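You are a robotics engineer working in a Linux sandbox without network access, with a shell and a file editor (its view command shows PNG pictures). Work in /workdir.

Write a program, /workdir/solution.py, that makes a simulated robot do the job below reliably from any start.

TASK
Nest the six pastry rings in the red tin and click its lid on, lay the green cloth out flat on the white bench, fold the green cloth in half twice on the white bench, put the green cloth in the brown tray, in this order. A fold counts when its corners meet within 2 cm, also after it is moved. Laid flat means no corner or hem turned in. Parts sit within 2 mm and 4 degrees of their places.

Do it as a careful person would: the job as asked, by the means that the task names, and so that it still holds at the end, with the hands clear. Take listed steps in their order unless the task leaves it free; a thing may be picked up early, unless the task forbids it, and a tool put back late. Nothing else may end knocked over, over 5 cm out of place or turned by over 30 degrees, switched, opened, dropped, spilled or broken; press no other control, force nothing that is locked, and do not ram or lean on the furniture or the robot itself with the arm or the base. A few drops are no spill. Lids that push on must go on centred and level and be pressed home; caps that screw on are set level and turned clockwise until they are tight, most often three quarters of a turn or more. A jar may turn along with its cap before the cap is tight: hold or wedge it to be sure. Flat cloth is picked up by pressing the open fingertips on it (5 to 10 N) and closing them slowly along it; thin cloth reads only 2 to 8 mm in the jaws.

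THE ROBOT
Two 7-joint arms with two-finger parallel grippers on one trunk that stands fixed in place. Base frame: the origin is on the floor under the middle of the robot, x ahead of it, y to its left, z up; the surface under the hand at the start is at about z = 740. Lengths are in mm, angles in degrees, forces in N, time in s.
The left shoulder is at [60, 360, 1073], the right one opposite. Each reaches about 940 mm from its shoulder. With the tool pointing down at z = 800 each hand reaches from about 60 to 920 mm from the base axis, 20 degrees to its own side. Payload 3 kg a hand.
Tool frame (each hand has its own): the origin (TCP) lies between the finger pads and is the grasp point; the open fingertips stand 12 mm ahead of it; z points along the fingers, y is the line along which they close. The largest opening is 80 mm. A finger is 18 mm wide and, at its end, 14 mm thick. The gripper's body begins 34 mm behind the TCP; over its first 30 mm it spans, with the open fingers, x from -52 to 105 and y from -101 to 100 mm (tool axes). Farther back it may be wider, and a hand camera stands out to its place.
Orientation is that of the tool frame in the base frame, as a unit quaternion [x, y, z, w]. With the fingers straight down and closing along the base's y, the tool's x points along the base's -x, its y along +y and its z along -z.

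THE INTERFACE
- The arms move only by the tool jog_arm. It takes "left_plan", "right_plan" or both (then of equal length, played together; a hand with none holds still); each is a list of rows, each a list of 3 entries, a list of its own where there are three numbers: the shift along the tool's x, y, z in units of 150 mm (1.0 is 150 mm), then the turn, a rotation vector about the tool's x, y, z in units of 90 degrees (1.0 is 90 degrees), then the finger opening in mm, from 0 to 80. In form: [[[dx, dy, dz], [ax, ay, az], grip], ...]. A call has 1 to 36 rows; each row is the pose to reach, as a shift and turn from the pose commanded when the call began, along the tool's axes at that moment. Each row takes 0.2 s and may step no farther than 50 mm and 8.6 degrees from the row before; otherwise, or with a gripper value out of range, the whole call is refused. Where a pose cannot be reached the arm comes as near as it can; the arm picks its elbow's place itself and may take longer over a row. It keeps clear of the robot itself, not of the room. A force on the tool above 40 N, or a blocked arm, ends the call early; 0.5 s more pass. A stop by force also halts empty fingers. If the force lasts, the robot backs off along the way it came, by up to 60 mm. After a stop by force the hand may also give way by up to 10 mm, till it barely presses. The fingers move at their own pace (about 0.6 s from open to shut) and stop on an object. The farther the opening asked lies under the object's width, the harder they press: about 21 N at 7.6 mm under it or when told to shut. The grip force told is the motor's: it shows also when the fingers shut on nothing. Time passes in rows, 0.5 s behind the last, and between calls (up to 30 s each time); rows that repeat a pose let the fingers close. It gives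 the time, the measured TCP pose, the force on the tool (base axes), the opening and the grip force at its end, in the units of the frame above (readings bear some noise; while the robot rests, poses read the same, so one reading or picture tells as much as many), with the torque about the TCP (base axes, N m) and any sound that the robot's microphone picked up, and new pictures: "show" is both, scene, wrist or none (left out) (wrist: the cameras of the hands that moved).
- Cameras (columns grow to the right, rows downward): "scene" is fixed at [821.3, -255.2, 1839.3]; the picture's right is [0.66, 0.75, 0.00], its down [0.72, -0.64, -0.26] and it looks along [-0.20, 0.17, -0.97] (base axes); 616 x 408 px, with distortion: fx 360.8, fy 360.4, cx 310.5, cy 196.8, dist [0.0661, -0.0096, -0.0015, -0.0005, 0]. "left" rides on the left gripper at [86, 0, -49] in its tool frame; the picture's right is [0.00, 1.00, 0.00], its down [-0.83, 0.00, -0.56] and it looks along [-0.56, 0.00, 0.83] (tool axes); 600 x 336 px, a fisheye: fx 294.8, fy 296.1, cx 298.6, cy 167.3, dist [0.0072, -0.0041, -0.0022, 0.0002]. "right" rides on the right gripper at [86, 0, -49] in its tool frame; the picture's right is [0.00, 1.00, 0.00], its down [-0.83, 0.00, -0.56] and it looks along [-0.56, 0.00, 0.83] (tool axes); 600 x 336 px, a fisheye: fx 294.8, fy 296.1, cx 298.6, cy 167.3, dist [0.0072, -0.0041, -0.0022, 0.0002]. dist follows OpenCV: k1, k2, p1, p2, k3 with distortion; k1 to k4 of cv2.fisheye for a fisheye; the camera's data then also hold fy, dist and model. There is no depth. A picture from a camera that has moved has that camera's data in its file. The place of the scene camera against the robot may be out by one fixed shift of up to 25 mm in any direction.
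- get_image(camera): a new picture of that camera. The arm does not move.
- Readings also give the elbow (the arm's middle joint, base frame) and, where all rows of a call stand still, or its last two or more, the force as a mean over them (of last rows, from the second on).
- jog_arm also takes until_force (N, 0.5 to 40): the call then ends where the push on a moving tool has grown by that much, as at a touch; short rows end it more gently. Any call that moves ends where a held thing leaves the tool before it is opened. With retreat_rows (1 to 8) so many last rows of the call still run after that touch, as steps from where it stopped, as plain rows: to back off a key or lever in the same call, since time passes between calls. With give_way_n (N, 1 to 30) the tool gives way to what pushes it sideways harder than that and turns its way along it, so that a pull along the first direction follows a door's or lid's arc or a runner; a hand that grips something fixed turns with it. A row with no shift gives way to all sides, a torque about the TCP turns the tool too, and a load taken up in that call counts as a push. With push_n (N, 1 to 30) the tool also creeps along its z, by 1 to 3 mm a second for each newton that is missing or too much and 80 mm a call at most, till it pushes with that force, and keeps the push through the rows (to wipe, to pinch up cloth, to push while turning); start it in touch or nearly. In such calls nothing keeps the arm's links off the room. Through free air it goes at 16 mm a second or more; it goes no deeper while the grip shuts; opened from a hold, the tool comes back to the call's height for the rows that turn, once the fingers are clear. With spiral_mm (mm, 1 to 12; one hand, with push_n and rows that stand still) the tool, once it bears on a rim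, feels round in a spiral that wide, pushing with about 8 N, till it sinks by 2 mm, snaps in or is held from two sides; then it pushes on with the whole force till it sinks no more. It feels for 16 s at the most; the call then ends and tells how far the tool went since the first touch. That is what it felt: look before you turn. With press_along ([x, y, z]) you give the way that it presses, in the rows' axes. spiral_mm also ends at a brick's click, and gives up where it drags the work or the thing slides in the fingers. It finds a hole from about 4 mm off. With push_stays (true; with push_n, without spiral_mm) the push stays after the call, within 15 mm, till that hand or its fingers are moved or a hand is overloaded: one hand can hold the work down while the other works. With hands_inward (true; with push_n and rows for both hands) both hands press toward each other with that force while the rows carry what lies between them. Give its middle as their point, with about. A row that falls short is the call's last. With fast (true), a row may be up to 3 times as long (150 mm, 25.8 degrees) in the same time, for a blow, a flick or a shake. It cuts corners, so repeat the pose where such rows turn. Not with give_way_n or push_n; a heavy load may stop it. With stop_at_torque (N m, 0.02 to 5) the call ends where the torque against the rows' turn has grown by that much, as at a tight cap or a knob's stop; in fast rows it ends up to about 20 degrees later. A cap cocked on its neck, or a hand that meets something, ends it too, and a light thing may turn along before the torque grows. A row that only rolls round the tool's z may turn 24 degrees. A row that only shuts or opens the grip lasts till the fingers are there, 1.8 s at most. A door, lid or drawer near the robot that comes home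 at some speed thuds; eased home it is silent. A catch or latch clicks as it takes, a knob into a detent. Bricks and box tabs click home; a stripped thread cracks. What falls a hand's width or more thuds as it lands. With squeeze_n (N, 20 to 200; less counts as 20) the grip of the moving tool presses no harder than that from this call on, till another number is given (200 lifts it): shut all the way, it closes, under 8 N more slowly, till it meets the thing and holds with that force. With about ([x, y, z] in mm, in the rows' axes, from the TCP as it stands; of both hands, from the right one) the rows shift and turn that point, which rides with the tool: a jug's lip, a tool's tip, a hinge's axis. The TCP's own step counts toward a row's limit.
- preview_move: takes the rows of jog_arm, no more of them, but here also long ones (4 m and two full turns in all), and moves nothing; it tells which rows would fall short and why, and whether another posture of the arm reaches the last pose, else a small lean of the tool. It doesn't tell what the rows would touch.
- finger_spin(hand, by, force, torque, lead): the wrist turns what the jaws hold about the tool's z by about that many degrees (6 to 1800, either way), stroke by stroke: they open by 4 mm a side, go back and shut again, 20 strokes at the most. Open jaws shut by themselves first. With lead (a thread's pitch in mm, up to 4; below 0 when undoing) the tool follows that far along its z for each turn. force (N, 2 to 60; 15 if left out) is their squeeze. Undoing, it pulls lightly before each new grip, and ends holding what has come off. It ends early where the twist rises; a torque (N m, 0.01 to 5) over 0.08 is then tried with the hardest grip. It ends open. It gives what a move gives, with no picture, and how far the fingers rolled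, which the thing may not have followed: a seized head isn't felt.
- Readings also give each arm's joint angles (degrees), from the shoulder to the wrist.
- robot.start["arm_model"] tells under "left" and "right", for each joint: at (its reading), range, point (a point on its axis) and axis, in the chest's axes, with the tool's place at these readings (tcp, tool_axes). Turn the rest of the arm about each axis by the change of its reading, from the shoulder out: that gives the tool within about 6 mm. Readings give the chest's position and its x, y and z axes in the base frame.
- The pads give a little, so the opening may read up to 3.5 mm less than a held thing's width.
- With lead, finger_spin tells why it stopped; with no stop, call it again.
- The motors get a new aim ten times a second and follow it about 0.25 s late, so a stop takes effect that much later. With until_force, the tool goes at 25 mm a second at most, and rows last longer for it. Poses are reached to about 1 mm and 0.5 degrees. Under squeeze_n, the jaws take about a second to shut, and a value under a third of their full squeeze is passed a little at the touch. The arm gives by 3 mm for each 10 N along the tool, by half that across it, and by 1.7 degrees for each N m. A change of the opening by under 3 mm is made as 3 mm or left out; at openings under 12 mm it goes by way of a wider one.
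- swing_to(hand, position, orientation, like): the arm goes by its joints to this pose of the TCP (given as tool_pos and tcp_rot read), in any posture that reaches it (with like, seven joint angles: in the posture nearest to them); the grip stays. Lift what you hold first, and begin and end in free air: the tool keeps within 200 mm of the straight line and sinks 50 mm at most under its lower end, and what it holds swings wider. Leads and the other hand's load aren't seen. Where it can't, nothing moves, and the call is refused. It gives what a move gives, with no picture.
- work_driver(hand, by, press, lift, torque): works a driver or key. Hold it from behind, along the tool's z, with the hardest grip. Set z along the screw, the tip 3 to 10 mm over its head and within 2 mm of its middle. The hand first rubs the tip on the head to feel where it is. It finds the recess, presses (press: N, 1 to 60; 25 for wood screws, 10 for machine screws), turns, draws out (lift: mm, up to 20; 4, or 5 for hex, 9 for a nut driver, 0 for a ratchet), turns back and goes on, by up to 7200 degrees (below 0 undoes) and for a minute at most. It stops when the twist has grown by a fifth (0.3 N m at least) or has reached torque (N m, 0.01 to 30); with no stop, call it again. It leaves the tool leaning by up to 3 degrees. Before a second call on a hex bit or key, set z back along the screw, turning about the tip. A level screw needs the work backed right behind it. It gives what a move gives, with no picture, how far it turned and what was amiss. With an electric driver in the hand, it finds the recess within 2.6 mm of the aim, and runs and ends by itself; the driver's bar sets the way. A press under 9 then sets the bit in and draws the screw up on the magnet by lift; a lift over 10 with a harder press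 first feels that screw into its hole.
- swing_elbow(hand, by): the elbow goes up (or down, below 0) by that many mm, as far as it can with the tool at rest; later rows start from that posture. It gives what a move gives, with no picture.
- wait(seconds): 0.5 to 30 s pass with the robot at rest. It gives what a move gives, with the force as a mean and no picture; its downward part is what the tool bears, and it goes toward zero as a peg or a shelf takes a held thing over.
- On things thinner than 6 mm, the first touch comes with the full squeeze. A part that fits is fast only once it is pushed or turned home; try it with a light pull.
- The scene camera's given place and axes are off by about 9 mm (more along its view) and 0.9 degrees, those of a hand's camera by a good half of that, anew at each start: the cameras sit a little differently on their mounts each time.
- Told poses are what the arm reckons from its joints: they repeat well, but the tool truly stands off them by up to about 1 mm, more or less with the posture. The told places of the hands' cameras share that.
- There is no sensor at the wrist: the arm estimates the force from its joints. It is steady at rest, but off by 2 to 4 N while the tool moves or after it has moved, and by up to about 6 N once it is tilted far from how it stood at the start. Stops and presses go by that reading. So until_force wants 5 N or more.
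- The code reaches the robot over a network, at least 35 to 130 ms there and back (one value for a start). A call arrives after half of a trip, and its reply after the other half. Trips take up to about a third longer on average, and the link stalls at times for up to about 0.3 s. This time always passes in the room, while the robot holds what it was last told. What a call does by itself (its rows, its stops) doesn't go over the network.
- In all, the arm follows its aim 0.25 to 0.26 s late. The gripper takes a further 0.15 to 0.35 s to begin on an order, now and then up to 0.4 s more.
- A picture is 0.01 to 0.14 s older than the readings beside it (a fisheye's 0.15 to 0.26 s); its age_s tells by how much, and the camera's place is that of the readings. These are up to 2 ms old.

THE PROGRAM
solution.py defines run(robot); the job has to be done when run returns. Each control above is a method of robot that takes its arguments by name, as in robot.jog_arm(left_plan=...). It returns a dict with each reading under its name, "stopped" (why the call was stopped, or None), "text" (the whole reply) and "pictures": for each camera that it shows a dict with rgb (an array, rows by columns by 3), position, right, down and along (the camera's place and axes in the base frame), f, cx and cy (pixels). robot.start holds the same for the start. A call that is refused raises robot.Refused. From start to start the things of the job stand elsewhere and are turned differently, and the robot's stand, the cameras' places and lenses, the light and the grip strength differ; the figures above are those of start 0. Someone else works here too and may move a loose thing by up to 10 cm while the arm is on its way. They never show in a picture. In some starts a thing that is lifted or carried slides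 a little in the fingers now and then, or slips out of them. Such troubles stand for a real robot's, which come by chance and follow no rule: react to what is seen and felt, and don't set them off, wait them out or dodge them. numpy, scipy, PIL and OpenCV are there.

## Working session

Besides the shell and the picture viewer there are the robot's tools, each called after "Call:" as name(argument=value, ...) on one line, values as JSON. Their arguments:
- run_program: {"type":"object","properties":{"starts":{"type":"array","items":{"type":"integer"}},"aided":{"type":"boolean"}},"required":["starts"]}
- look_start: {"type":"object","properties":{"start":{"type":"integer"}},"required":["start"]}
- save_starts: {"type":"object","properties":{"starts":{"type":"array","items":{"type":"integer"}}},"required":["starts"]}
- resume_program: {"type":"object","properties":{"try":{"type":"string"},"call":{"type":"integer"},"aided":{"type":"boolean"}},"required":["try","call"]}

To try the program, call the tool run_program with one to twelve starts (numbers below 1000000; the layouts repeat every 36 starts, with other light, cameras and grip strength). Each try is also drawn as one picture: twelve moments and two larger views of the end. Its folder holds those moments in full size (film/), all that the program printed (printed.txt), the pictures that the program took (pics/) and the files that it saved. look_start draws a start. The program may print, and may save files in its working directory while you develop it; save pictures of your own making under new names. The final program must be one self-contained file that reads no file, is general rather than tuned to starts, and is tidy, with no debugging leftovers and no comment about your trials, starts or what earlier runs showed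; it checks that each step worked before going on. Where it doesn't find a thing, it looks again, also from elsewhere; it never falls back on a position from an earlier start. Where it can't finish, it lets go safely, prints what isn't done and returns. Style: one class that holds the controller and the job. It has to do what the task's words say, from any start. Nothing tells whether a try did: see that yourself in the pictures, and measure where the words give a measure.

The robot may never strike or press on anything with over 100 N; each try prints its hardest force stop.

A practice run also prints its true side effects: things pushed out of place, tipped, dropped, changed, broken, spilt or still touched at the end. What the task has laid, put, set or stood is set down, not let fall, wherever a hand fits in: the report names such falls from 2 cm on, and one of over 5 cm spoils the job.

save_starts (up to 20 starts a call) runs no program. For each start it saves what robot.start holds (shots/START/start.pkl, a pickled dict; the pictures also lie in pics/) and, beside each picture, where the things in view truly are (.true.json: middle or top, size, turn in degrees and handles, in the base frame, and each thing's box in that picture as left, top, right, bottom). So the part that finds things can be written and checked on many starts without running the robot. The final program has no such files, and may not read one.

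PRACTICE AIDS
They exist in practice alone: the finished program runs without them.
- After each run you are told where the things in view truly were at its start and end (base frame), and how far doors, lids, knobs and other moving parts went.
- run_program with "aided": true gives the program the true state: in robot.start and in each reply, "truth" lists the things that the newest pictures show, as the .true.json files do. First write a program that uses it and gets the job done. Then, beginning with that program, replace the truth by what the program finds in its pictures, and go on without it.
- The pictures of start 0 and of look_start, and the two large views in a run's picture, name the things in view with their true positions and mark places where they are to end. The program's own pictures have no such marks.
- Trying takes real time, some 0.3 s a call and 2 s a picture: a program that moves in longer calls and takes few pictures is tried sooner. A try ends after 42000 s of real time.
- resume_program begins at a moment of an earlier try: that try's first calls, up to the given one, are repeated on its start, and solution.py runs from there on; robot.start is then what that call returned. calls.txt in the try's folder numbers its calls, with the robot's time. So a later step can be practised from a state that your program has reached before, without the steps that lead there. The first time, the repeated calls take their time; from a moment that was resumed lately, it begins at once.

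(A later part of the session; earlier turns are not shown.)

```bash
cd /workdir && cat src/30_control.py src/50_room.py; cat /tmp/f.py
```

```text
class Job:
    """The robot's controller and the job."""

    def __init__(self, robot):
        self.robot = robot
        self.state = robot.start
        chest = np.array(self.state["chest position"])
        self.shoulder = {h: chest + self.state["arm_model"][h]["point"][0] for h in HANDS}
        self.grip = {hand: 80.0 for hand in HANDS}
        self.mount = {hand: np.zeros(7) for hand in HANDS}
        self.tint = {}
        self.places = {}
        self.nested = []
        self.pile = np.zeros((0, 2))
        self.load = {hand: None for hand in HANDS}
        self.hold = np.zeros(3)
        self.off_centre = {hand: 0.0 for hand in HANDS}
        self.tin_bias = 0.0
        self.snapped = False
        self.near_edge = self.left_edge = None
        self.work = self.cloth = self.tray = self.tray_home = self.tin_home = None

    # ------------------------------------------------------------ arms

    def pose(self, hand):
        """The hand's pose, with its yaw unwound as far as the wrist is."""
        position = np.array(self.state[hand + "_tool_pos"], float)
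        axes = Rotation.from_quat(self.state[hand + "_tcp_rot"]).as_matrix()
        yaw, tilt, roll = Rotation.from_matrix(axes @ DOWN).as_euler("ZYX", degrees=True)
        wound = self.bearing(hand, position) + SIDE[hand] * self.state[hand + "_joint angles"][6]
        return np.r_[position, wound + wrap(yaw - wound), tilt, roll]

    def gap(self, hand):
        return self.state[hand + "_finger_gap"]

    def bearing(self, hand, xy):
        return heading(xy[:2] - self.shoulder[hand][:2])

    def slack(self, hand, pose):
        """How far a pose lies within the arm's reach and the wrist's range; below 0, outside."""
        axis = tool_axes(pose)[:, 2]
        wrist = pose[:3] - 207 * axis - self.shoulder[hand]
        depth = wrist @ axis
        span = np.hypot(np.linalg.norm(wrist - depth * axis) - 88, depth)
        twist = SIDE[hand] * (pose[3] - self.bearing(hand, pose))
        return min(712 - span, span - 245, 2 * (twist + 192), 2 * (110 - twist))

    def path_slack(self, hand, poses):
        return min(self.slack(hand, a + (b - a) * t) for a, b in zip(poses, poses[1:])
                   for t in np.linspace(0, 1, 9)[1:])

    def lean(self, hand, pose, least=0):
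        """This pose, leaning no more than the arm's reach calls for."""
        pivot = across(direction(self.bearing(hand, pose)))
        poses = [turned(pose, pivot, -angle) for angle in (least, 0, 8, 16, 24, 32, 40, 50, 60, -10, -20)]
        return max((pose for pose in poses if pose is poses[1] or underside(pose) > BENCH_Z + 14),
                   key=lambda pose: min(self.slack(hand, pose), 18))

    def move(self, paths, speed=220.0, dwell=0, **options):
        """Takes hands through lists of poses together; tells whether they got there."""
        poses = {hand: [self.pose(hand)] for hand in paths}
        for goals in zip(*paths.values()):
            steps = [goal - poses[hand][-1] for hand, goal in zip(paths, goals)]
            count = int(np.ceil(max(max(np.linalg.norm(step[:3]) / min(0.2 * speed, 48),
                                        (np.linalg.norm(step[3:5]) + abs(step[5])) / 8, 1e-3)
                                    for step in steps)))
            for hand, step in zip(paths, steps):
                start = poses[hand][-1]
                poses[hand] += [start + step * (i + 1) / count for i in range(count)]
        poses = {hand: rows[1:] + rows[-1:] * dwell for hand, rows in poses.items()}
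        for first in range(0, max(len(next(iter(poses.values()))) - 1, 1), 35):
            chunk = {hand: rows[first:first + 36] for hand, rows in poses.items()}
            self.jog({hand: self.rows(hand, rows) for hand, rows in chunk.items()}, **options)
            if self.state["stopped"] or any(np.linalg.norm(self.pose(hand)[:3] - rows[-1][:3]) > 16
                                            for hand, rows in chunk.items()):
                return False
        return True

    def rows(self, hand, poses):
        here = self.pose(hand)
        axes = tool_axes(here)
        return [[((pose[:3] - here[:3]) @ axes / 150).tolist(),
                 (Rotation.from_matrix(axes.T @ tool_axes(pose)).as_rotvec(degrees=True) / 90).tolist(),
                 self.grip[hand]] for pose in poses]

    def jog(self, plans, **options):
        try:
            self.state = self.robot.jog_arm(**{h + "_plan": rows for h, rows in plans.items()}, **options)
        except self.robot.Refused as refusal:
            raise Failed(f"a move was refused: {refusal}") from refusal
        self.snapped |= any(line.startswith("heard") and ("snap" in line or "click" in line)
                            for line in self.state["text"].splitlines())

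    def go(self, hand, *poses, **options):
        return self.move({hand: poses}, **options)

    def settle(self, hand, pose):
        """Goes to a pose close by, as exactly as the arm can."""
        for _ in range(3):
            self.go(hand, pose, speed=120, dwell=1)
            if np.linalg.norm(self.pose(hand)[:2] - pose[:2]) < 0.4:
                break

    def fingers(self, hands, *openings, **options):
        """Takes the fingers through these openings while the hands stand still."""
        openings = [float(np.clip(opening, 0, 80)) for opening in openings]
        self.jog({hand: [[[0, 0, 0], [0, 0, 0], opening] for opening in openings] for hand in hands},
                 **options)
        self.grip.update({hand: openings[-1] for hand in hands})

    def route(self, hand, start, goal, z):
        """Poses that lead from start to goal at the height z or above, within reach."""
        ends = [raised(start, max(start[2], z)), raised(goal, max(goal[2], z))]
        routes = [ends]
        bearings = [self.bearing(hand, end) for end in ends]
        for radius in (560, 460, 660):
            easy = [np.r_[self.shoulder[hand][:2] + radius * direction(bearing), end[2:]]
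                    for bearing, end in zip(bearings, ends)]
            routes.append([ends[0], *easy, ends[1]])
        return max(routes, key=lambda poses: min(self.path_slack(hand, poses), 0)) + [goal]

    def travel(self, hand, goal, z=SAFE_Z, **options):
        """Takes a hand to a pose by way of the height z, anew if its shoulder winds up; tells whether it got there."""
        def go():
            poses = self.route(hand, self.pose(hand), goal, z)
            moving = [b for a, b in zip([self.pose(hand)] + poses, poses) if np.abs(b - a).max() > 1]
            return self.go(hand, *(moving or [goal]), **options)

        arrived = go()
        return go() if self.straighten(hand, 80) else arrived

    def retreat(self, hand):
        """Takes a hand to its resting place, round the other one; tells whether it got there."""
        here = self.pose(hand)
        if np.linalg.norm(here - REST[hand]) > 10:
            apart = SIDE[hand] * (here[1] - self.pose(OTHER[hand])[1])
            if apart < 200:
                clear = raised(here, max(here[2], SAFE_Z))
                self.go(hand, *(self.lean(hand, shifted(clear, [0, SIDE[hand] * by])) for by in (0, 260 - apart)))
            if not self.travel(hand, REST[hand]):
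                return False
            self.straighten(hand, 45)
        return True

    def park(self, hand):
        """Takes a hand out of the other's way."""
        if not self.retreat(hand) and self.grip[OTHER[hand]] > 5:
            self.retreat(OTHER[hand])
            self.retreat(hand)

    def straighten(self, hand, limit):
        """Brings the elbow of an empty arm that has turned by over this angle back on top; tells whether it did."""
        joints, here = self.state[hand + "_joint angles"], self.pose(hand)
        if max(abs(joints[2]), 0.75 * abs(joints[4])) < limit or self.load[hand] or hand in self.holding():
            return False
        if here[2] < 1020:
            self.go(hand, self.lean(hand, raised(here, 1020)))
        for pose in (self.pose(hand), REST[hand]):
            bearing = self.bearing(hand, pose)
            like = [-SIDE[hand] * bearing, 0, 0, 135, 0, 45, SIDE[hand] * (pose[3] - bearing)]
            with suppress(self.robot.Refused):
                self.state = self.robot.swing_to(
                    hand=hand, position=pose[:3].tolist(), like=[float(q) for q in like],
                    orientation=Rotation.from_matrix(tool_axes(pose)).as_quat().tolist())
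                return True
        return False

    # ------------------------------------------------------------ cameras

    def shoot(self, hand):
        picture = self.robot.get_image(camera=hand)["pictures"][hand]
        if hand not in self.tint:
            self.tint[hand] = bench_tint(picture["rgb"])
        return make_shot(picture, hand, self.pose(hand), self.gap(hand), self.tint[hand], self.mount[hand])

    def look_from(self, hand, pose, z=SAFE_Z):
        self.travel(hand, pose, z, dwell=3)
        return self.shoot(hand)

    def view_pose(self, hand, xy, height, yaw=0.0):
        """A pose within reach from which the camera, about this high, has xy in mid view."""
        for tilt in (30, 20, 10, 0, -10):
            pose = pose_at(xy, BENCH_Z, yaw, tilt)
            axes = tool_axes(pose)
            ray = axes @ unit([-0.5, 0.0, 0.866])
            pose[:3] += ray * height / ray[2] - axes @ CAMERA
            if self.slack(hand, pose) > 15:
                return pose
        middle = self.shoulder[hand][:2] + 520 * direction(self.bearing(hand, pose))
        if np.linalg.norm(middle - xy) < 30:
            return pose_at(middle, 1000, 0, 20)
        return self.view_pose(hand, xy + 30 * unit(middle - xy), height, yaw)

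    # ------------------------------------------------------------ making room

    def slide_tin(self, xy):
        """Takes the closed tin by its knob and shifts it, barely off the bench, without turning it."""
        for _ in range(6):
            hand, foot = self.tin_hand(), self.seat("lid")
            if np.linalg.norm(foot[:2] - xy) < 12:
                return
            self.park(OTHER[hand])
            grasps = [pose_at(foot, foot[2] + hold_height("lid"), self.bearing(hand, foot) + SIDE[hand] * twist, tilt)
                      for tilt in TILTS for twist in sorted(range(-180, 91, 15), key=abs)]
            grasp = max(grasps, key=lambda pose: min(8, self.slack(hand, self.close_view(hand, pose)), self.path_slack(
                hand, [shifted(pose, 50 * UP), pose, np.r_[xy, pose[2:]], np.r_[xy, pose[2] + 50, pose[3:]]])))
            self.grip[hand] = KNOB + 16
            fits = detect_round(self.look_from(hand, self.close_view(hand, grasp)), "lid", foot[2])
            if not fits:
                self.places["lid"] = self.places["tin"]
                self.find_again("lid")
            self.places["tin"] = np.r_[(fits[0].foot if fits else self.places["lid"])[:2], BENCH_Z]
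            if fits and np.linalg.norm(fits[0].foot - foot) < 12:
                grasp[:2] = fits[0].foot[:2]
                with suppress(Failed):
                    self.shift_tin(hand, grasp, xy)
        raise Failed("the tin could not be shifted")

    def shift_tin(self, hand, grasp, xy):
        self.go(hand, shifted(grasp, 45 * UP), shifted(grasp, 20 * UP), speed=150)
        self.grasp(hand, "lid", grasp, self.seat("lid"))
        start = shifted(self.pose(hand), 2 * UP)
        goal = np.r_[xy, start[2:]]
        ease = np.r_[unit(goal - start)[:2], 0.0] * min(6, np.linalg.norm(goal - start) / 8)
        if self.go(hand, start, shifted(start, ease), shifted(start, 3 * ease), shifted(goal, -3 * ease),
                   shifted(goal, -ease), goal, speed=100):
            self.go(hand, shifted(goal, -5 * UP), until_force=6)
        self.places["tin"] = np.r_[self.pose(hand)[:2], BENCH_Z]
        self.release(hand)

    def find_tray(self):
        """Looks for the tray, first where it was last seen."""
        spots = [(x, y) for y in (-420, -200) for x in (560, 420, 700)]
        self.grip[RIGHT] = 80.0
        for xy in ([] if self.tray is None else [self.tray.middle]) + spots:
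            for _ in range(2):
                tray = detect_tray(self.look_from(RIGHT, self.view_pose(RIGHT, np.array(xy, float), 440)))
                if tray is None:
                    break
                if np.linalg.norm(tray.middle - xy) < 70:
                    self.tray = tray
                    return
                xy = tray.middle
        raise Failed("the tray is not found")

    def slide_tray(self, xy, axis):
        """Takes the tray by a long rim and slides it to a place, with its long sides at this heading.

        It turns at the right end of the bench, clear of the cloth.
        """
        self.park(LEFT)
        for _ in range(5):
            self.find_tray()
            start, goal = np.r_[self.tray.middle, self.tray.axis], np.r_[xy, axis]
            if np.linalg.norm(goal[:2] - start[:2]) < 10 and abs(goal[2] - start[2]) < 4:
                return
            right, left = sorted((start, goal), key=lambda place: place[1])
            bend = np.r_[left[0], right[1], left[2]] if left[1] - right[1] > 40 else (start + goal) / 2
            places = [start + share * (bend - start) for share in (0, 0.04, 0.15, 0.36, 0.57, 0.78, 0.95)]
            places += [bend + share * (goal - bend) for share in (0.05, 0.22, 0.43, 0.64, 0.85, 0.96, 1)]
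            path = [pose_at(place[:2] + (TRAY[1] / 2 - 1) * across(direction(place[2])), TRAY_RIM_Z + 2, place[2])
                    for place in places]
            self.grip[RIGHT] = 24.0
            self.travel(RIGHT, shifted(path[0], 24 * UP), z=830, dwell=2)
            if self.go(RIGHT, path[0], until_force=6):
                self.fingers([RIGHT], 0, 0)
                if self.gap(RIGHT) > LEAST_GAP and self.go(RIGHT, *path[1:], speed=100):
                    self.tray.middle = xy
                self.fingers([RIGHT], 16, 16)
            self.go(RIGHT, shifted(self.pose(RIGHT), 50 * UP), speed=150)
        raise Failed("the tray could not be slid")

    def make_room(self):
        """Chooses where on the bench to work on the cloth, and takes the tin out of the way."""
        self.park(LEFT)
        self.find_tray()
        self.tray_home, self.tin_home = (self.tray.middle, self.tray.axis), self.places["tin"][:2]
        self.near_edge = min(self.near_edge, self.tray.corners[:, 0].min() - 35)     # the tray stands on the bench
        self.work = np.array([np.clip(self.near_edge + 220, 600, 660), max(self.tray.corners[:, 1].max() + 305, 0)])
        self.cloth = self.work
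        aside = np.array([730, self.left_edge - 55])
        if self.places["tin"][1] < aside[1] - 30 or self.places["tin"][0] < aside[0] - 100:
            self.slide_tin(aside)
exec(open('/workdir/dev/off.py').read())
from rc import recs,I
import time
def outline(shots,z):
    mask,view=colour_map(shots,'cloth',z); e=border(mask)
    return e[sample(cv2.erode(view.astype(np.uint8),disc(9)).astype(np.float32),to_cells(e))>.5]
def slid(shots, points, onward, tips, z,zone,far,loss):
    if far: seen=np.vstack([e[np.linalg.norm(e-s.eye[:2],axis=1)<far] for s in shots for e in [outline([s],BENCH_Z+z)]])
    else: seen=outline(shots,BENCH_Z+z)
    front=np.percentile(seen@onward,92); seen=seen[seen@onward>front-zone][::3]
    pivot=np.mean(tips,axis=0)
    def moved(xy,p): return pivot+(xy-pivot)@np.array([direction(p[2]),direction(p[2]+90)])+p[:2]
    p=np.r_[(front-np.percentile(points@onward,90))*onward,0.]
    for _ in range(40):
        m=points[np.linalg.norm(moved(points,p)[::2]-seen[:,None],axis=2).argmin(axis=1)*2]
        break
    def res(p): return [depth_in(points,xy) for xy in moved(seen-p[:2],np.r_[0,0,-p[2]])]
    p=least_squares(lambda q:res(q+p-100),np.full(3,100.),diff_step=2e-3,loss=loss,f_scale=3).x+p-100
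    return moved(np.array(tips),p)
D=[]
for run in ('112','117'):
  for k,rs in recs(run).items():
    g=lambda kind:[r for r in rs if r['kind']==kind and r.get('number')==0]
    if not g('folded'): continue
    ins=[r for r in rs if r['kind']=='inspect'][:2]; f=g('follow')[1]; u=g('folded')[0]['onward']
    D.append(([load(k[0],n) for n in (f['n']-1,f['n'])],ins[0]['points'],u,[ins[0]['true'][n][:2] for n in 'Ll'],np.array([f['true'][n][:2] for n in 'Ll'])))
for a in ((3,150,380,'soft_l1'),(3,150,0,'soft_l1'),(3,200,0,'soft_l1'),(3,100,0,'soft_l1'),(3,200,380,'soft_l1'),(3,200,900,'soft_l1'),(1,200,0,'soft_l1'),(5,200,0,'soft_l1'),(3,200,0,'linear'),(3,200,0,'cauchy')):
    E=np.array([(slid(*d[:4],*a)-d[4])@np.array([d[2],across(d[2])]).T for d in D]); print(a,np.round(E.mean(0).ravel(),1).tolist(),np.round(E.std(0).ravel(),1).tolist(),I(np.abs(E).max(0).ravel()))
```

```bash
cd /workdir && for f in dev/dev.py dev/cd.py dev/h0.py dev/n0.py dev/n1.py dev/o0.py dev/o2.py dev/ed.py; do echo "#### $f"; cat $f; done
```

```text
#### dev/dev.py


import pickle, time, traceback
np.set_printoptions(precision=1, suppress=True, linewidth=220)
def log(*a):
    with open('log.txt','a') as f: print(*a,file=f)
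def tname(n): return n.replace(' pastry ring','').replace('red tin lid','lid').replace('red tin','tin').replace('green cloth','cloth')
class Dev(Job):
    n=0
    def __init__(s,robot):
        super().__init__(robot); s.T={}; s.see(robot.start); s.t0=time.time()
    def see(s,r):
        for t in r.get('truth') or []: s.T[tname(t['name'])]=t
    def log(s,*a): log(f"[{s.state['clock']:.0f}s p{s.n}]",*a)
    def jog(s,plans,**o):
        super().jog(plans,**o)
        for l in s.state['text'].split('\n'):
            if not l.startswith(('left_','right_','chest','clock','left joints allow','right joints allow','stops so far','hardest press')) and 'as much as was asked' not in l: s.log('  !',l[:200])
    def shoot(s,hand):
        real=s.robot.get_image; box={}
        class P:
            def get_image(_,camera):
                box['r']=real(camera=camera); return box['r']
        rob=s.robot; s.robot=P()
        try: shot=super().shoot(hand)
        finally: s.robot=rob
        s.n+=1; s.see(box['r']); shot.n=s.n
        pickle.dump((box['r']['pictures'][hand],box['r'].get('truth'),dict(hand=hand,pose=shot.pose,gap=s.gap(hand),tint=s.tint[hand],mount=s.mount[hand])),open(f'p{s.n:03d}_{hand}.pkl','wb'))
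        return shot
    def scene(s):
        r=s.robot.get_image(camera='scene'); s.n+=1; s.see(r)
        pickle.dump((r['pictures']['scene'],r.get('truth'),{}),open(f'p{s.n:03d}_scene.pkl','wb'))
def traced(name,show=lambda s,a,r:''):
    f=getattr(Job,name)
    def g(s,*a,**k):
        try: r=f(s,*a,**k)
        except Failed as e:
            s.log(name,'FAILED',e); raise
        s.log(name,*[x for x in a if isinstance(x,str)],show(s,a,r)); return r
    setattr(Dev,name,g)
def guarded(s,f):
    try: f()
    except Failed as e: s.log('FAILED',e); print('FAILED',e)
    except Exception: s.log(traceback.format_exc()); print(traceback.format_exc().strip().split("\n")[-1][:150])
    s.log('END real',int(time.time()-s.t0))
#### dev/cd.py
def own(s):
    c=s.T.get('cloth')
    if not c: return ''
    o=np.array(c['own_corners']); d=np.linalg.norm(o[:,None]-o,axis=2); n=np.sort(d,axis=1)
    return f"own {[[int(round(v)) for v in p] for p in o]} nn {n[:,1].max():.0f} all {d.max():.0f} open {c['lies_open']} top {c['top_z']:.0f}".replace(', ',',')
def mapimg(s,shot,points=None):
    rgb=pickle.load(open(f'p{shot.n:03d}_{shot.hand}.pkl','rb'))[0]['rgb']
    im=map_of(shot,np.ascontiguousarray(rgb[...,::-1]))
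    if points is not None:
        for c in find_corners(points): cv2.circle(im,tuple(int(v) for v in to_cells(c.tip)),4,(0,255,255),1)
    for p in (s.T.get('cloth') or {}).get('own_corners',[]): cv2.drawMarker(im,tuple(int(v) for v in to_cells(p)),(0,0,255),cv2.MARKER_CROSS,5,1)
    cv2.imwrite(f'm{shot.n:03d}.jpg',im[:400,130:650][::-1,::-1])
_shoot=Dev.shoot
def shoot(s,hand):
    s.last=_shoot(s,hand); return s.last
Dev.shoot=shoot
def rs(r): return f"mid {r.middle} ax {r.axis:.0f} L {r.lengths} B {r.breadths} rough {r.rough:.0f} blunt {r.blunt:.0f}"
def see_show(s,a,r):
    r=r[0]
    mapimg(s,s.last,r)
    if r is None: return 'none'
    return f"area {area(r)/1e3:.0f} "+' '.join(f"({c.tip[0]:.0f},{c.tip[1]:.0f} a{c.angle:.0f} b{c.blunt:.0f})" for c in find_corners(r))+'\n      '+rs(fit_rectangle(r))+'\n      '+own(s)
traced('cloth_outline',see_show)
def G(s): return f"gaps {s.gap(LEFT)} {s.gap(RIGHT)}"
def F(s,h): return np.array(s.state[h+'_contact_force'])
_jog=Dev.jog
def jog(s,plans,**o):
    _jog(s,plans,**o)
    if 'push_n' in o and 'press_along' not in o and list(plans.values())[0][-1][2]==0: s.log('pinch',*[f"{x} {s.pose(x)} Fz {F(s,x)[2]:.0f} gap {s.gap(x)}" for x in plans])
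Dev.jog=jog
traced('stretch',lambda s,a,r:f"{r:.0f} {G(s)} F {F(s,LEFT)} {F(s,RIGHT)}")
traced('trail',lambda s,a,r:f"{a[1]:.0f} gap {s.gap(a[0])}")
traced('lay',lambda s,a,r:f"{G(s)} {s.pose(LEFT)} {s.pose(RIGHT)}")
traced('slide_tin',lambda s,a,r:f"{s.places['tin']}")
traced('find_tray',lambda s,a,r:rs(s.tray)+f" true {s.T.get('brown tray',{}).get('centre')}")
traced('make_room',lambda s,a,r:f"work {s.work} near {s.near_edge:.0f} left {s.left_edge:.0f}")
traced('choose_edge',lambda s,a,r:'none' if r[0] is None else f"{r[0].corners[LEFT].tip} {r[0].corners[RIGHT].tip} way {r[0].way} flaw {r[0].flaw:.0f} {'OVER' if r[1] else ''}")
traced('open_corner',lambda s,a,r:f'{a[0].tip} {a[0].size:.0f}')
for _n in ('put_down','lay_by_diagonal','lay_by_edge','take_anywhere','fold_over','stow','slide_tray','spread'): traced(_n)
_seam=seam_contrast
def seam_contrast(shot,start,along):
    r=_seam(shot,start,along); log(f'   seam p{shot.n} {start} {heading(along):.0f} {r:.3f}'); return r
MOUNTS={27:([4.58,-3.06,6.69,.52,-.66,.04,.32],[-2.85,-2.75,8.06,-.21,.23,-.01,.33]),11:([.93,1.96,-12.39,-.07,.4,-.62,.09],[4.05,3.38,.16,-.43,.86,.04,.12])}
def resumed(robot,st=None,mount=None):
    s=Dev(robot); s.scene()
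    s.mount={h:np.array(m,float) for h,m in zip(HANDS,mount or MOUNTS[st])}
    for h in HANDS: s.grip[h]=80. if s.gap(h)>12 else 0.
    b=s.T['white bench']['top']; s.near_edge=b[0]-340; s.left_edge=b[1]+610
    t=s.T.get('tin') or s.T['lid']; s.places={'tin':np.r_[t['centre'][:2],BENCH_Z]}; s.places['lid']=s.places['tin']; s.nested=[*RINGS,'lid']
    c=np.array(s.T['brown tray']['centre'][:2] if 'brown tray' in s.T else s.T['shift tray']['top'][:2]); s.tray_home=(np.array([b[0]-140,b[1]-400.]),0.)
    s.tray=SimpleNamespace(middle=c,axis=0.,corners=c+np.array([[-160,-125],[160,-125],[160,125],[-160,125.]]))
    s.work=np.array([max(s.near_edge+190,600),max(b[1]+30,0)],float); s.tin_home=np.array([s.near_edge+200,b[1]+250.]); s.cloth=np.array(s.T['cloth']['centre'][:2])
    return s
_carry=Job.move_pair
def move_pair(s,*a,**k):
    r=_carry(s,*a,**k)
    if getattr(s,'verbose',0): s.scene(); s.log('  carry',np.array(a[-1][:5]),G(s),own(s))
    return r
Job.move_pair=move_pair
def J(s): return ' '.join(str([int(q) for q in s.state[h+'_joint angles']]).replace(' ','') for h in HANDS)
_init=Dev.__init__
def init(s,robot): _init(s,robot); Dev.me=s; s.stroke=8.; s.peel=12.; s.k1=(29.,54.); s.scoop_pitch=11.
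Dev.__init__=init
def rel(s,line):
    o=oc(s); f=direction(line-90); l=direction(line); d=np.linalg.norm(o[:,None]-o,axis=2)
    return f"(v,u,z) {[[round((q-o[0])[:2]@f),round((q-o[0])[:2]@l),round(q[2])] for q in o]} nn {np.sort(d,axis=1)[:,1].max():.0f} all {d.max():.0f}".replace(', ',',')
def side_views(s,xy,yaws,hand=LEFT):
    s.grip[hand]=80.
    for yaw in yaws:
        p=pose_at(np.array(xy)-25*direction(yaw),795,yaw); s.look_from(hand,p,z=800)
def oc(s): s.scene(); return np.array(s.T['cloth']['own_corners'])
def dbg(s):
    if getattr(s,'verbose',0): s.scene(); s.log('  at',s.pose(LEFT),s.pose(RIGHT),G(s),own(s))
    if getattr(s,'verbose',0)>1 and s.pose(LEFT)[2]<800: s.shoot(LEFT); s.shoot(RIGHT)
Job.dbg=dbg
_pinch=Job.pinch
def pinch(s,poses,ways=None):
    _pinch(s,poses,ways); s.dbg()
Job.pinch=pinch
def spread_rows(s,hand,openings,pitches,now_pitch,fw,pin):
    here=s.pose(hand); g0=max(s.gap(hand),4); out=[]
    for g,p in zip(openings,pitches):
        q=shifted(turned(here,across(fw),p-now_pitch),pin*fw*(max(g,4)-g0)/2)
        r=s.rows(hand,[q])[0]; r[2]=float(g); out.append(r)
    return out

_see=Job.see_cloth
def see_cloth(s,*a,**k):
    if s.state['clock']>getattr(s,'limit',1500): raise RuntimeError('dev time limit')
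    return _see(s,*a,**k)
Job.see_cloth=see_cloth
MOUNTS[10]=[[-2.2, -0.43, -7.26, 0.24, -0.1, -0.14, 0.26], [3.31, -0.51, 7.36, 0.13, 0.21, -0.07, 0.35]]
def shake(s,hands,offsets):
    s.jog({h:s.rows(h,[shifted(s.pose(h),np.array(o,float)) for o in offsets]) for h in hands},fast=True)

_td=Job.touch_down
def touch_down(s,poses):
    _td(s,poses); s.log('touch',*[f"{h} z {s.pose(h)[2]:.1f} Fz {F(s,h)[2]:.0f}" for h in poses])
Job.touch_down=touch_down
#### dev/h0.py
def corner_views(s,tag,hand,tip,yaw0,views):
    s.park(OTHER[hand]); s.grip[hand]=80.; ns=[]
    for dy,tilt,z,d in views:
        yaw=yaw0+dy; m=s.bearing(hand,tip)-SIDE[hand]*45; yaw=m+wrap(yaw-m)
        p=pose_at(tip,z,yaw,tilt); p[:2]-=(tool_axes(p)@CAMERA)[:2]+d*direction(yaw)
        if s.slack(hand,p)<5: ns.append(0); continue
        ns.append(s.look_from(hand,p,z=808).n)
    s.go(hand,s.lean(hand,raised(s.pose(hand),860)))
    s.log('VIEWS',tag,hand,ns,tip,round(yaw0))
def stack(s):
    o=oc(s); d=np.linalg.norm(o[:,None]-o,axis=2); r=o[np.argsort(o[:,2])]
    k=[[round(q[0]-r[0,0]),round(q[1]-r[0,1]),round(q[2]-BENCH_Z)] for q in o]
    return f"{k} at {r[0,:2].round()} nn {np.sort(d,axis=1)[:,1].max():.0f} all {d.max():.0f} top {s.T['cloth']['top_z']-BENCH_Z:.0f}".replace(', ',',')
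def I(v): return str(np.round(v).astype(int).tolist()).replace(' ','')
def named(s):
    """L,T near (base, top of fold 1); l,t far"""
    o=oc(s); k=s.names; top=s.T['cloth']['top_z']-BENCH_Z
    L,T,l,t=(o[k[n]] for n in 'LTlt'); Z=np.array([0,0,BENCH_Z])
    d=np.linalg.norm(o[:,None]-o,axis=2)
    if np.linalg.norm(L-l)>200: return f"L{I(L-Z)} T-L{I(T-L)} l{I(l-Z)} t-l{I(t-l)} nn {max(np.linalg.norm(T-L),np.linalg.norm(t-l)):.0f} top {top:.0f}"
    return f"L{I(L-Z)} T{I(T-L)} t{I(t-L)} l{I(l-L)} all {d.max():.0f} top {top:.0f}"
def name_corners(s):
    o=oc(s); k=lambda d:int(np.argmax(o[:,:2]@np.array(d)))
    s.names=dict(L=k([-1,1]),T=k([-1,-1]),l=k([1,1]),t=k([1,-1]))
def mark(s,*a):
    s.log('MARK',*a)
    if getattr(s,'loud',0): print(f"[{s.state['clock']:.0f}]",*a)
def after(name,f):
    g=getattr(Dev,name)
    def h(s,*a,**k):
        r=g(s,*a,**k)
        if s.T: f(s,a,r)
        return r
    setattr(Dev,name,h)
after('spread',lambda s,a,r:(s.scene(),mark(s,'flat',own(s))))
after('iron',lambda s,a,r:len(a[0])==2 and s.log('  ironed',named(s)))
after('stow',lambda s,a,r:mark(s,'stowed',named(s)))
after('make_room',lambda s,a,r:s.log('MOUNT',[np.round(s.mount[h],2).tolist() for h in HANDS]))
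_lf=lies_folded
def lies_folded(p,n):
    r=_lf(p,n); log('   lies_folded',n,r,rs(fit_rectangle(p,snap=0))); return r
def whole(s):
    s.do(); s.scene()
    if s.T: mark(s,'end',stack(s)); print('end',stack(s))
#### dev/n0.py
def rec(s,kind,**k):
    """machine-readable record for tuning"""
    o=(s.T.get('cloth') or {}).get('own_corners')
    true={n:np.array(o[i],float) for n,i in s.names.items()} if o else None
    with open('rec.pkl','ab') as f: pickle.dump(dict(kind=kind,t=s.state['clock'],n=s.n,cycle=s.cycle,true=true,poses={h:s.pose(h) for h in HANDS},gaps=[s.gap(h) for h in HANDS],**k),f)
Dev.cycle=0; Dev.number=-1; Dev.names={}
_ft=Dev.fold_twice
def fold_twice(s,points):
    s.cycle+=1
    if s.T: name_corners(s)
    try: return _ft(s,points)
    except Failed as e: mark(s,'REDO',e); raise
    finally: s.number=-1
Dev.fold_twice=fold_twice
_fo=Dev.fold_over
def fold_over(s,fold,taken,base):
    s.number=fold.number; s.log('plan',fold.number,round(fold.line),round(fold.drawn))
    r=_fo(s,fold,taken,base)
    if s.T: mark(s,f'fold{fold.number+1}',named(s))
    rec(s,'folded',number=fold.number,expected=r,onward=fold.onward); return r
Dev.fold_over=fold_over
_in=Dev.inspect
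def inspect(s,points,side,expected=None):
    r=_in(s,points,side,expected); b=breadth_of(r); m=r.mean(axis=0)
    rec(s,'inspect',side=side,expected=expected,mean=m,breadths=b,points=points)
    err=''
    if s.T:
        o=np.array(s.T['cloth']['own_corners']); t=o[[s.names[n] for n in ('LTtl' if side>0 else 'lt')[:len(m)]]]
        err=f"true {breadth_of(t):.0f} xy {breadth_of(t[:,:2]):.0f} err {I(m-t)}"
    mark(s,'inspect',side,len(m),f"est {np.median(b):.0f} P {np.mean(b<20):.2f}",err); return r
Dev.inspect=inspect
after('follow',lambda s,a,r:rec(s,'follow',number=a[0].number,side=a[3]*a[0].way,stacks=r))
after('pinch',lambda s,a,r:s.number>=0 and (s.log('  pinched',named(s)),rec(s,'pinched',number=s.number)))
after('iron',lambda s,a,r:s.number>=0 and rec(s,'ironed',number=s.number))
after('lift_hands',lambda s,a,r:s.number>=0 and a[-1]==50 and (s.log('  released',named(s)),rec(s,'released',number=s.number)))
def rings_state(s):
    t=s.T.get('tin')
    return ' '.join(f"{n[:2]}{np.linalg.norm(np.array(s.T[n]['centre'][:2])-t['centre'][:2]):.1f}" for n in s.nested if n in s.T) if t else ''
after('fill_tin',lambda s,a,r:(s.scene(),mark(s,'tin',rings_state(s))))
for _n in ('nest_ring','close_tin','find_again','scoop','draw_in'): traced(_n)
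#### dev/n1.py
def _ft(s,points):
    stacks=[s.inspect(points,side) for side in (1,-1)]
    for number in (0,1):
        s.limit=max(s.limit,s.state['clock']+130)
        expected=s.halve(points,number,*(k.mean(axis=0) for k in stacks))
        points=s.see_cloth(); lies_folded(points,number+1)
        stacks=[s.inspect(points,SIDE[h],t) for h,t in expected.items()]
        if max(np.median(breadth_of(k)) for k in stacks)>(34 if number else 28): raise Failed('apart')
    if s.state['clock']<s.until: raise Failed('more data')
    return points
_ir=Job.iron
def iron(s,poses,way,pitch=1.5):
    if s.number==1:
        s.k=getattr(s,'k',0)+1
        if s.k%2==0 and (s.variant+s.k//2)%2: pitch=3.0
        s.log('  pitch',pitch)
    return _ir(s,poses,way,pitch)
Job.iron=iron
_re=Job.raise_elbow
def raise_elbow(s,h):
    z=s.state[h+'_elbow'][2]; t=s.state['clock']; _re(s,h)
    if s.state['clock']!=t: s.log('ELBOW',h,z,s.state[h+'_elbow'][2],J(s))
Job.raise_elbow=raise_elbow
def run(robot):
    s=Dev(robot); s.variant=int(robot.start['left_tool_pos'][0]*10)%2; s.until=850; s.limit=1200; guarded(s,lambda:whole(s))
#### dev/o0.py
def fold1_state(robot):
    s=resumed(robot,27); s.loud=1; s.limit=9999; s.names=dict(T=1,L=2,t=0,l=3); return s
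def knead(s,hand,legs,push=7.5,step=5.):
    """legs: (opening, shift)"""
    here=s.pose(hand); g=min(s.gap(hand),80); poses=[here]*4; gaps=[s.grip[hand]]*3
    for o,by in legs:
        n=max(2,int(np.ceil(abs(o-g)/step)))
        for k in np.arange(1,n+1)/n: poses.append(shifted(here,k*np.array(by))); gaps.append(g+k*(o-g))
        here,g=poses[-1],o; poses.append(here); gaps.append(g)
    gaps+=[g]*2; poses+=[here]
    s.jog({hand:[r[:2]+[float(x)] for r,x in zip(s.rows(hand,poses),gaps)]},push_n=push); s.grip[hand]=g
def over_tip(s,name,way,depth=34,opening=46):
    o=oc(s); tip=o[s.names[name],:2]; w=direction(way); s.grip[LEFT]=opening
    p=s.pinch_pose(LEFT,tip+depth*w,way); s.travel(LEFT,raised(p,PRESS_Z+48),z=PRESS_Z+48); s.touch_down({LEFT:p}); return w
def nudge_b(s,name,way,e,depth=34,opening=46,least=16,k=.4):
    e=np.array(e,float); w=over_tip(s,name,way,depth,opening); a=k*(opening-least)*w
    knead(s,LEFT,[(least,a+e/2)]); mark(s,'  B shut',s.shoot(LEFT).n,s.gap(LEFT),named(s))
    knead(s,LEFT,[(opening,-a+e/2)]); s.lift_hands([LEFT],40); mark(s,'B',name,I(e),named(s))
def nudge_a(s,name,way,e,depth=34,opening=46,k=.4,lift=8):
    e=np.array(e,float); w=over_tip(s,name,way,depth,opening); a=k*(opening-4)*w
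    knead(s,LEFT,[(0,a)],step=8); p=s.pose(LEFT); mark(s,'  A shut',s.shoot(LEFT).n,s.gap(LEFT),named(s))
    s.go(LEFT,shifted(p,lift*UP),shifted(p,np.r_[e,lift]),shifted(p,np.r_[e,0]),speed=25,dwell=1); mark(s,'  A moved',s.shoot(LEFT).n,s.gap(LEFT),named(s))
    knead(s,LEFT,[(opening,-a)],step=8); s.lift_hands([LEFT],40); mark(s,'A',name,I(e),named(s))
def flip_test(s):
    s.park(LEFT); p=pose_at([700,-120],960,170); s.grip[RIGHT]=74.; s.travel(RIGHT,p); mark(s,'before',J(s))
    try: s.state=s.robot.swing_to(hand=RIGHT,position=p[:3].tolist(),orientation=s.state['right_tcp_rot'],like=[160.,-60,-131,78,-48,61,-101])
    except s.robot.Refused as e: mark(s,'refused',e)
    mark(s,'flipped',J(s)); r=s.travel(RIGHT,raised(p,880)); mark(s,'after',r,J(s),s.pose(RIGHT))
def TQ(s): return np.array(s.state['left_torque'])
def feed(s,xy,way,by,pitch,rock=0.,overlap=5.,end=14.,push=16.,tilt=-8.):
    g=end+by; s.grip[LEFT]=g
    p=max((s.pinch_pose(LEFT,xy-(overlap+g/2-TIP*np.radians(pitch))*way,heading(way)+t,tilt) for t in (90,-90)),key=lambda p:-abs(p[3]+40))
    p=turned(p,across(way),pitch)
    s.travel(LEFT,raised(p,PRESS_Z+48),z=PRESS_Z+48); s.touch_down({LEFT:p}); t0=TQ(s); z0=s.pose(LEFT)[2]; f0=F(s,LEFT)[2]
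    s.fingers([LEFT],*[g]*7,push_n=push); t1=TQ(s); z1=s.pose(LEFT)[2]; f1=F(s,LEFT)[2]; n0=s.shoot(LEFT).n
    here=s.pose(LEFT); g=s.gap(LEFT); k=max(1,int(by//3.2)); sh=np.r_[0,np.repeat(np.arange(1,k+1)/k,2),1,1,1]; gaps=g+sh*(end-g); gaps[0]=s.grip[LEFT]
    poses=[shifted(turned(here,across(way),rock*q),(q*(g-end)/2+TIP*np.radians(rock*q))*way) for q in np.r_[0,sh[:-1]]]
    s.jog({LEFT:[r[:2]+[float(x)] for r,x in zip(s.rows(LEFT,poses),gaps)]},push_n=push); s.grip[LEFT]=end
    n1=s.shoot(LEFT).n; t2=TQ(s); a=across(way); real=np.degrees(np.arcsin(-tool_axes(here)[:2,2]@way))
    s.lift_hands([LEFT],45); mark(s,f'feed by {by} pitch {pitch} ({real:.1f}) z {z0:.1f} {z1:.1f} F {f0:.0f} {f1:.0f} tq {t0[:2]@a:.2f} {t1[:2]@a:.2f} {t2[:2]@a:.2f} g {g} p{n0},{n1}\n    ',named(s))
def tips(s):
    o=oc(s); return [o[s.names[n]].astype(float) for n in 'LTtl']
def fold2(s):
    L,T,t,l=tips(s); s.halve(s.see_cloth(),1,np.array([L,T]),np.array([l,t])); mark(s,'fold2',named(s))
#### dev/o2.py
CURLS=(6.5,26.)
PAGE_TURNS=(0,((((110,70),(20,150),(85,92)),45),(((70,62),(38,44)),45),(((6,24),),45),(((0,20),),0)))
_fl=Job.follow
def follow(s,fold,shots,stacks,side,reach):
    if side==fold.way: return _fl(s,fold,shots,stacks,side,reach)
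    mark(s,'  stage',shots[LEFT].n,named(s)); return stacks
Dev.follow=follow
def test(s):
    s.park(RIGHT); L,T,t,l=tips(s); w=across(unit((l-L)[:2]))
    feed(s,L[:2]+28*unit((l-L)[:2]),w,7,4.5,1.5,overlap=6)
    fold2(s)
    for pitch in (7.,9.):
        L,T,t,l=tips(s); w=direction(178); s.park(RIGHT)
        feed(s,T[:2]+25*across(w),w,10,pitch,pitch/2.5,overlap=6)
def run(robot):
    s=fold1_state(robot); guarded(s,lambda:test(s))
#### dev/ed.py
import re
def sub(f,a,b,n=1):
    p='/workdir/src/'+f; s=open(p).read(); assert s.count(a)>=1,(f,a); assert n==0 or s.count(a)==n,(f,a,s.count(a)); open(p,'w').write(s.replace(a,b))
def method(f,name,new):
    p='/workdir/src/'+f; s=open(p).read()
    m=re.search(r'^( *)def '+name+r'\(.*?(?=^\1(?:def |# ---)|^# ---|^class |\Z)',s,re.S|re.M); assert m,(f,name)
    tail=re.search(r'\n*\Z',m[0])[0]
    open(p,'w').write(s[:m.start()]+(new.strip('\n')+tail if new.strip() else '')+s[m.end():])
```

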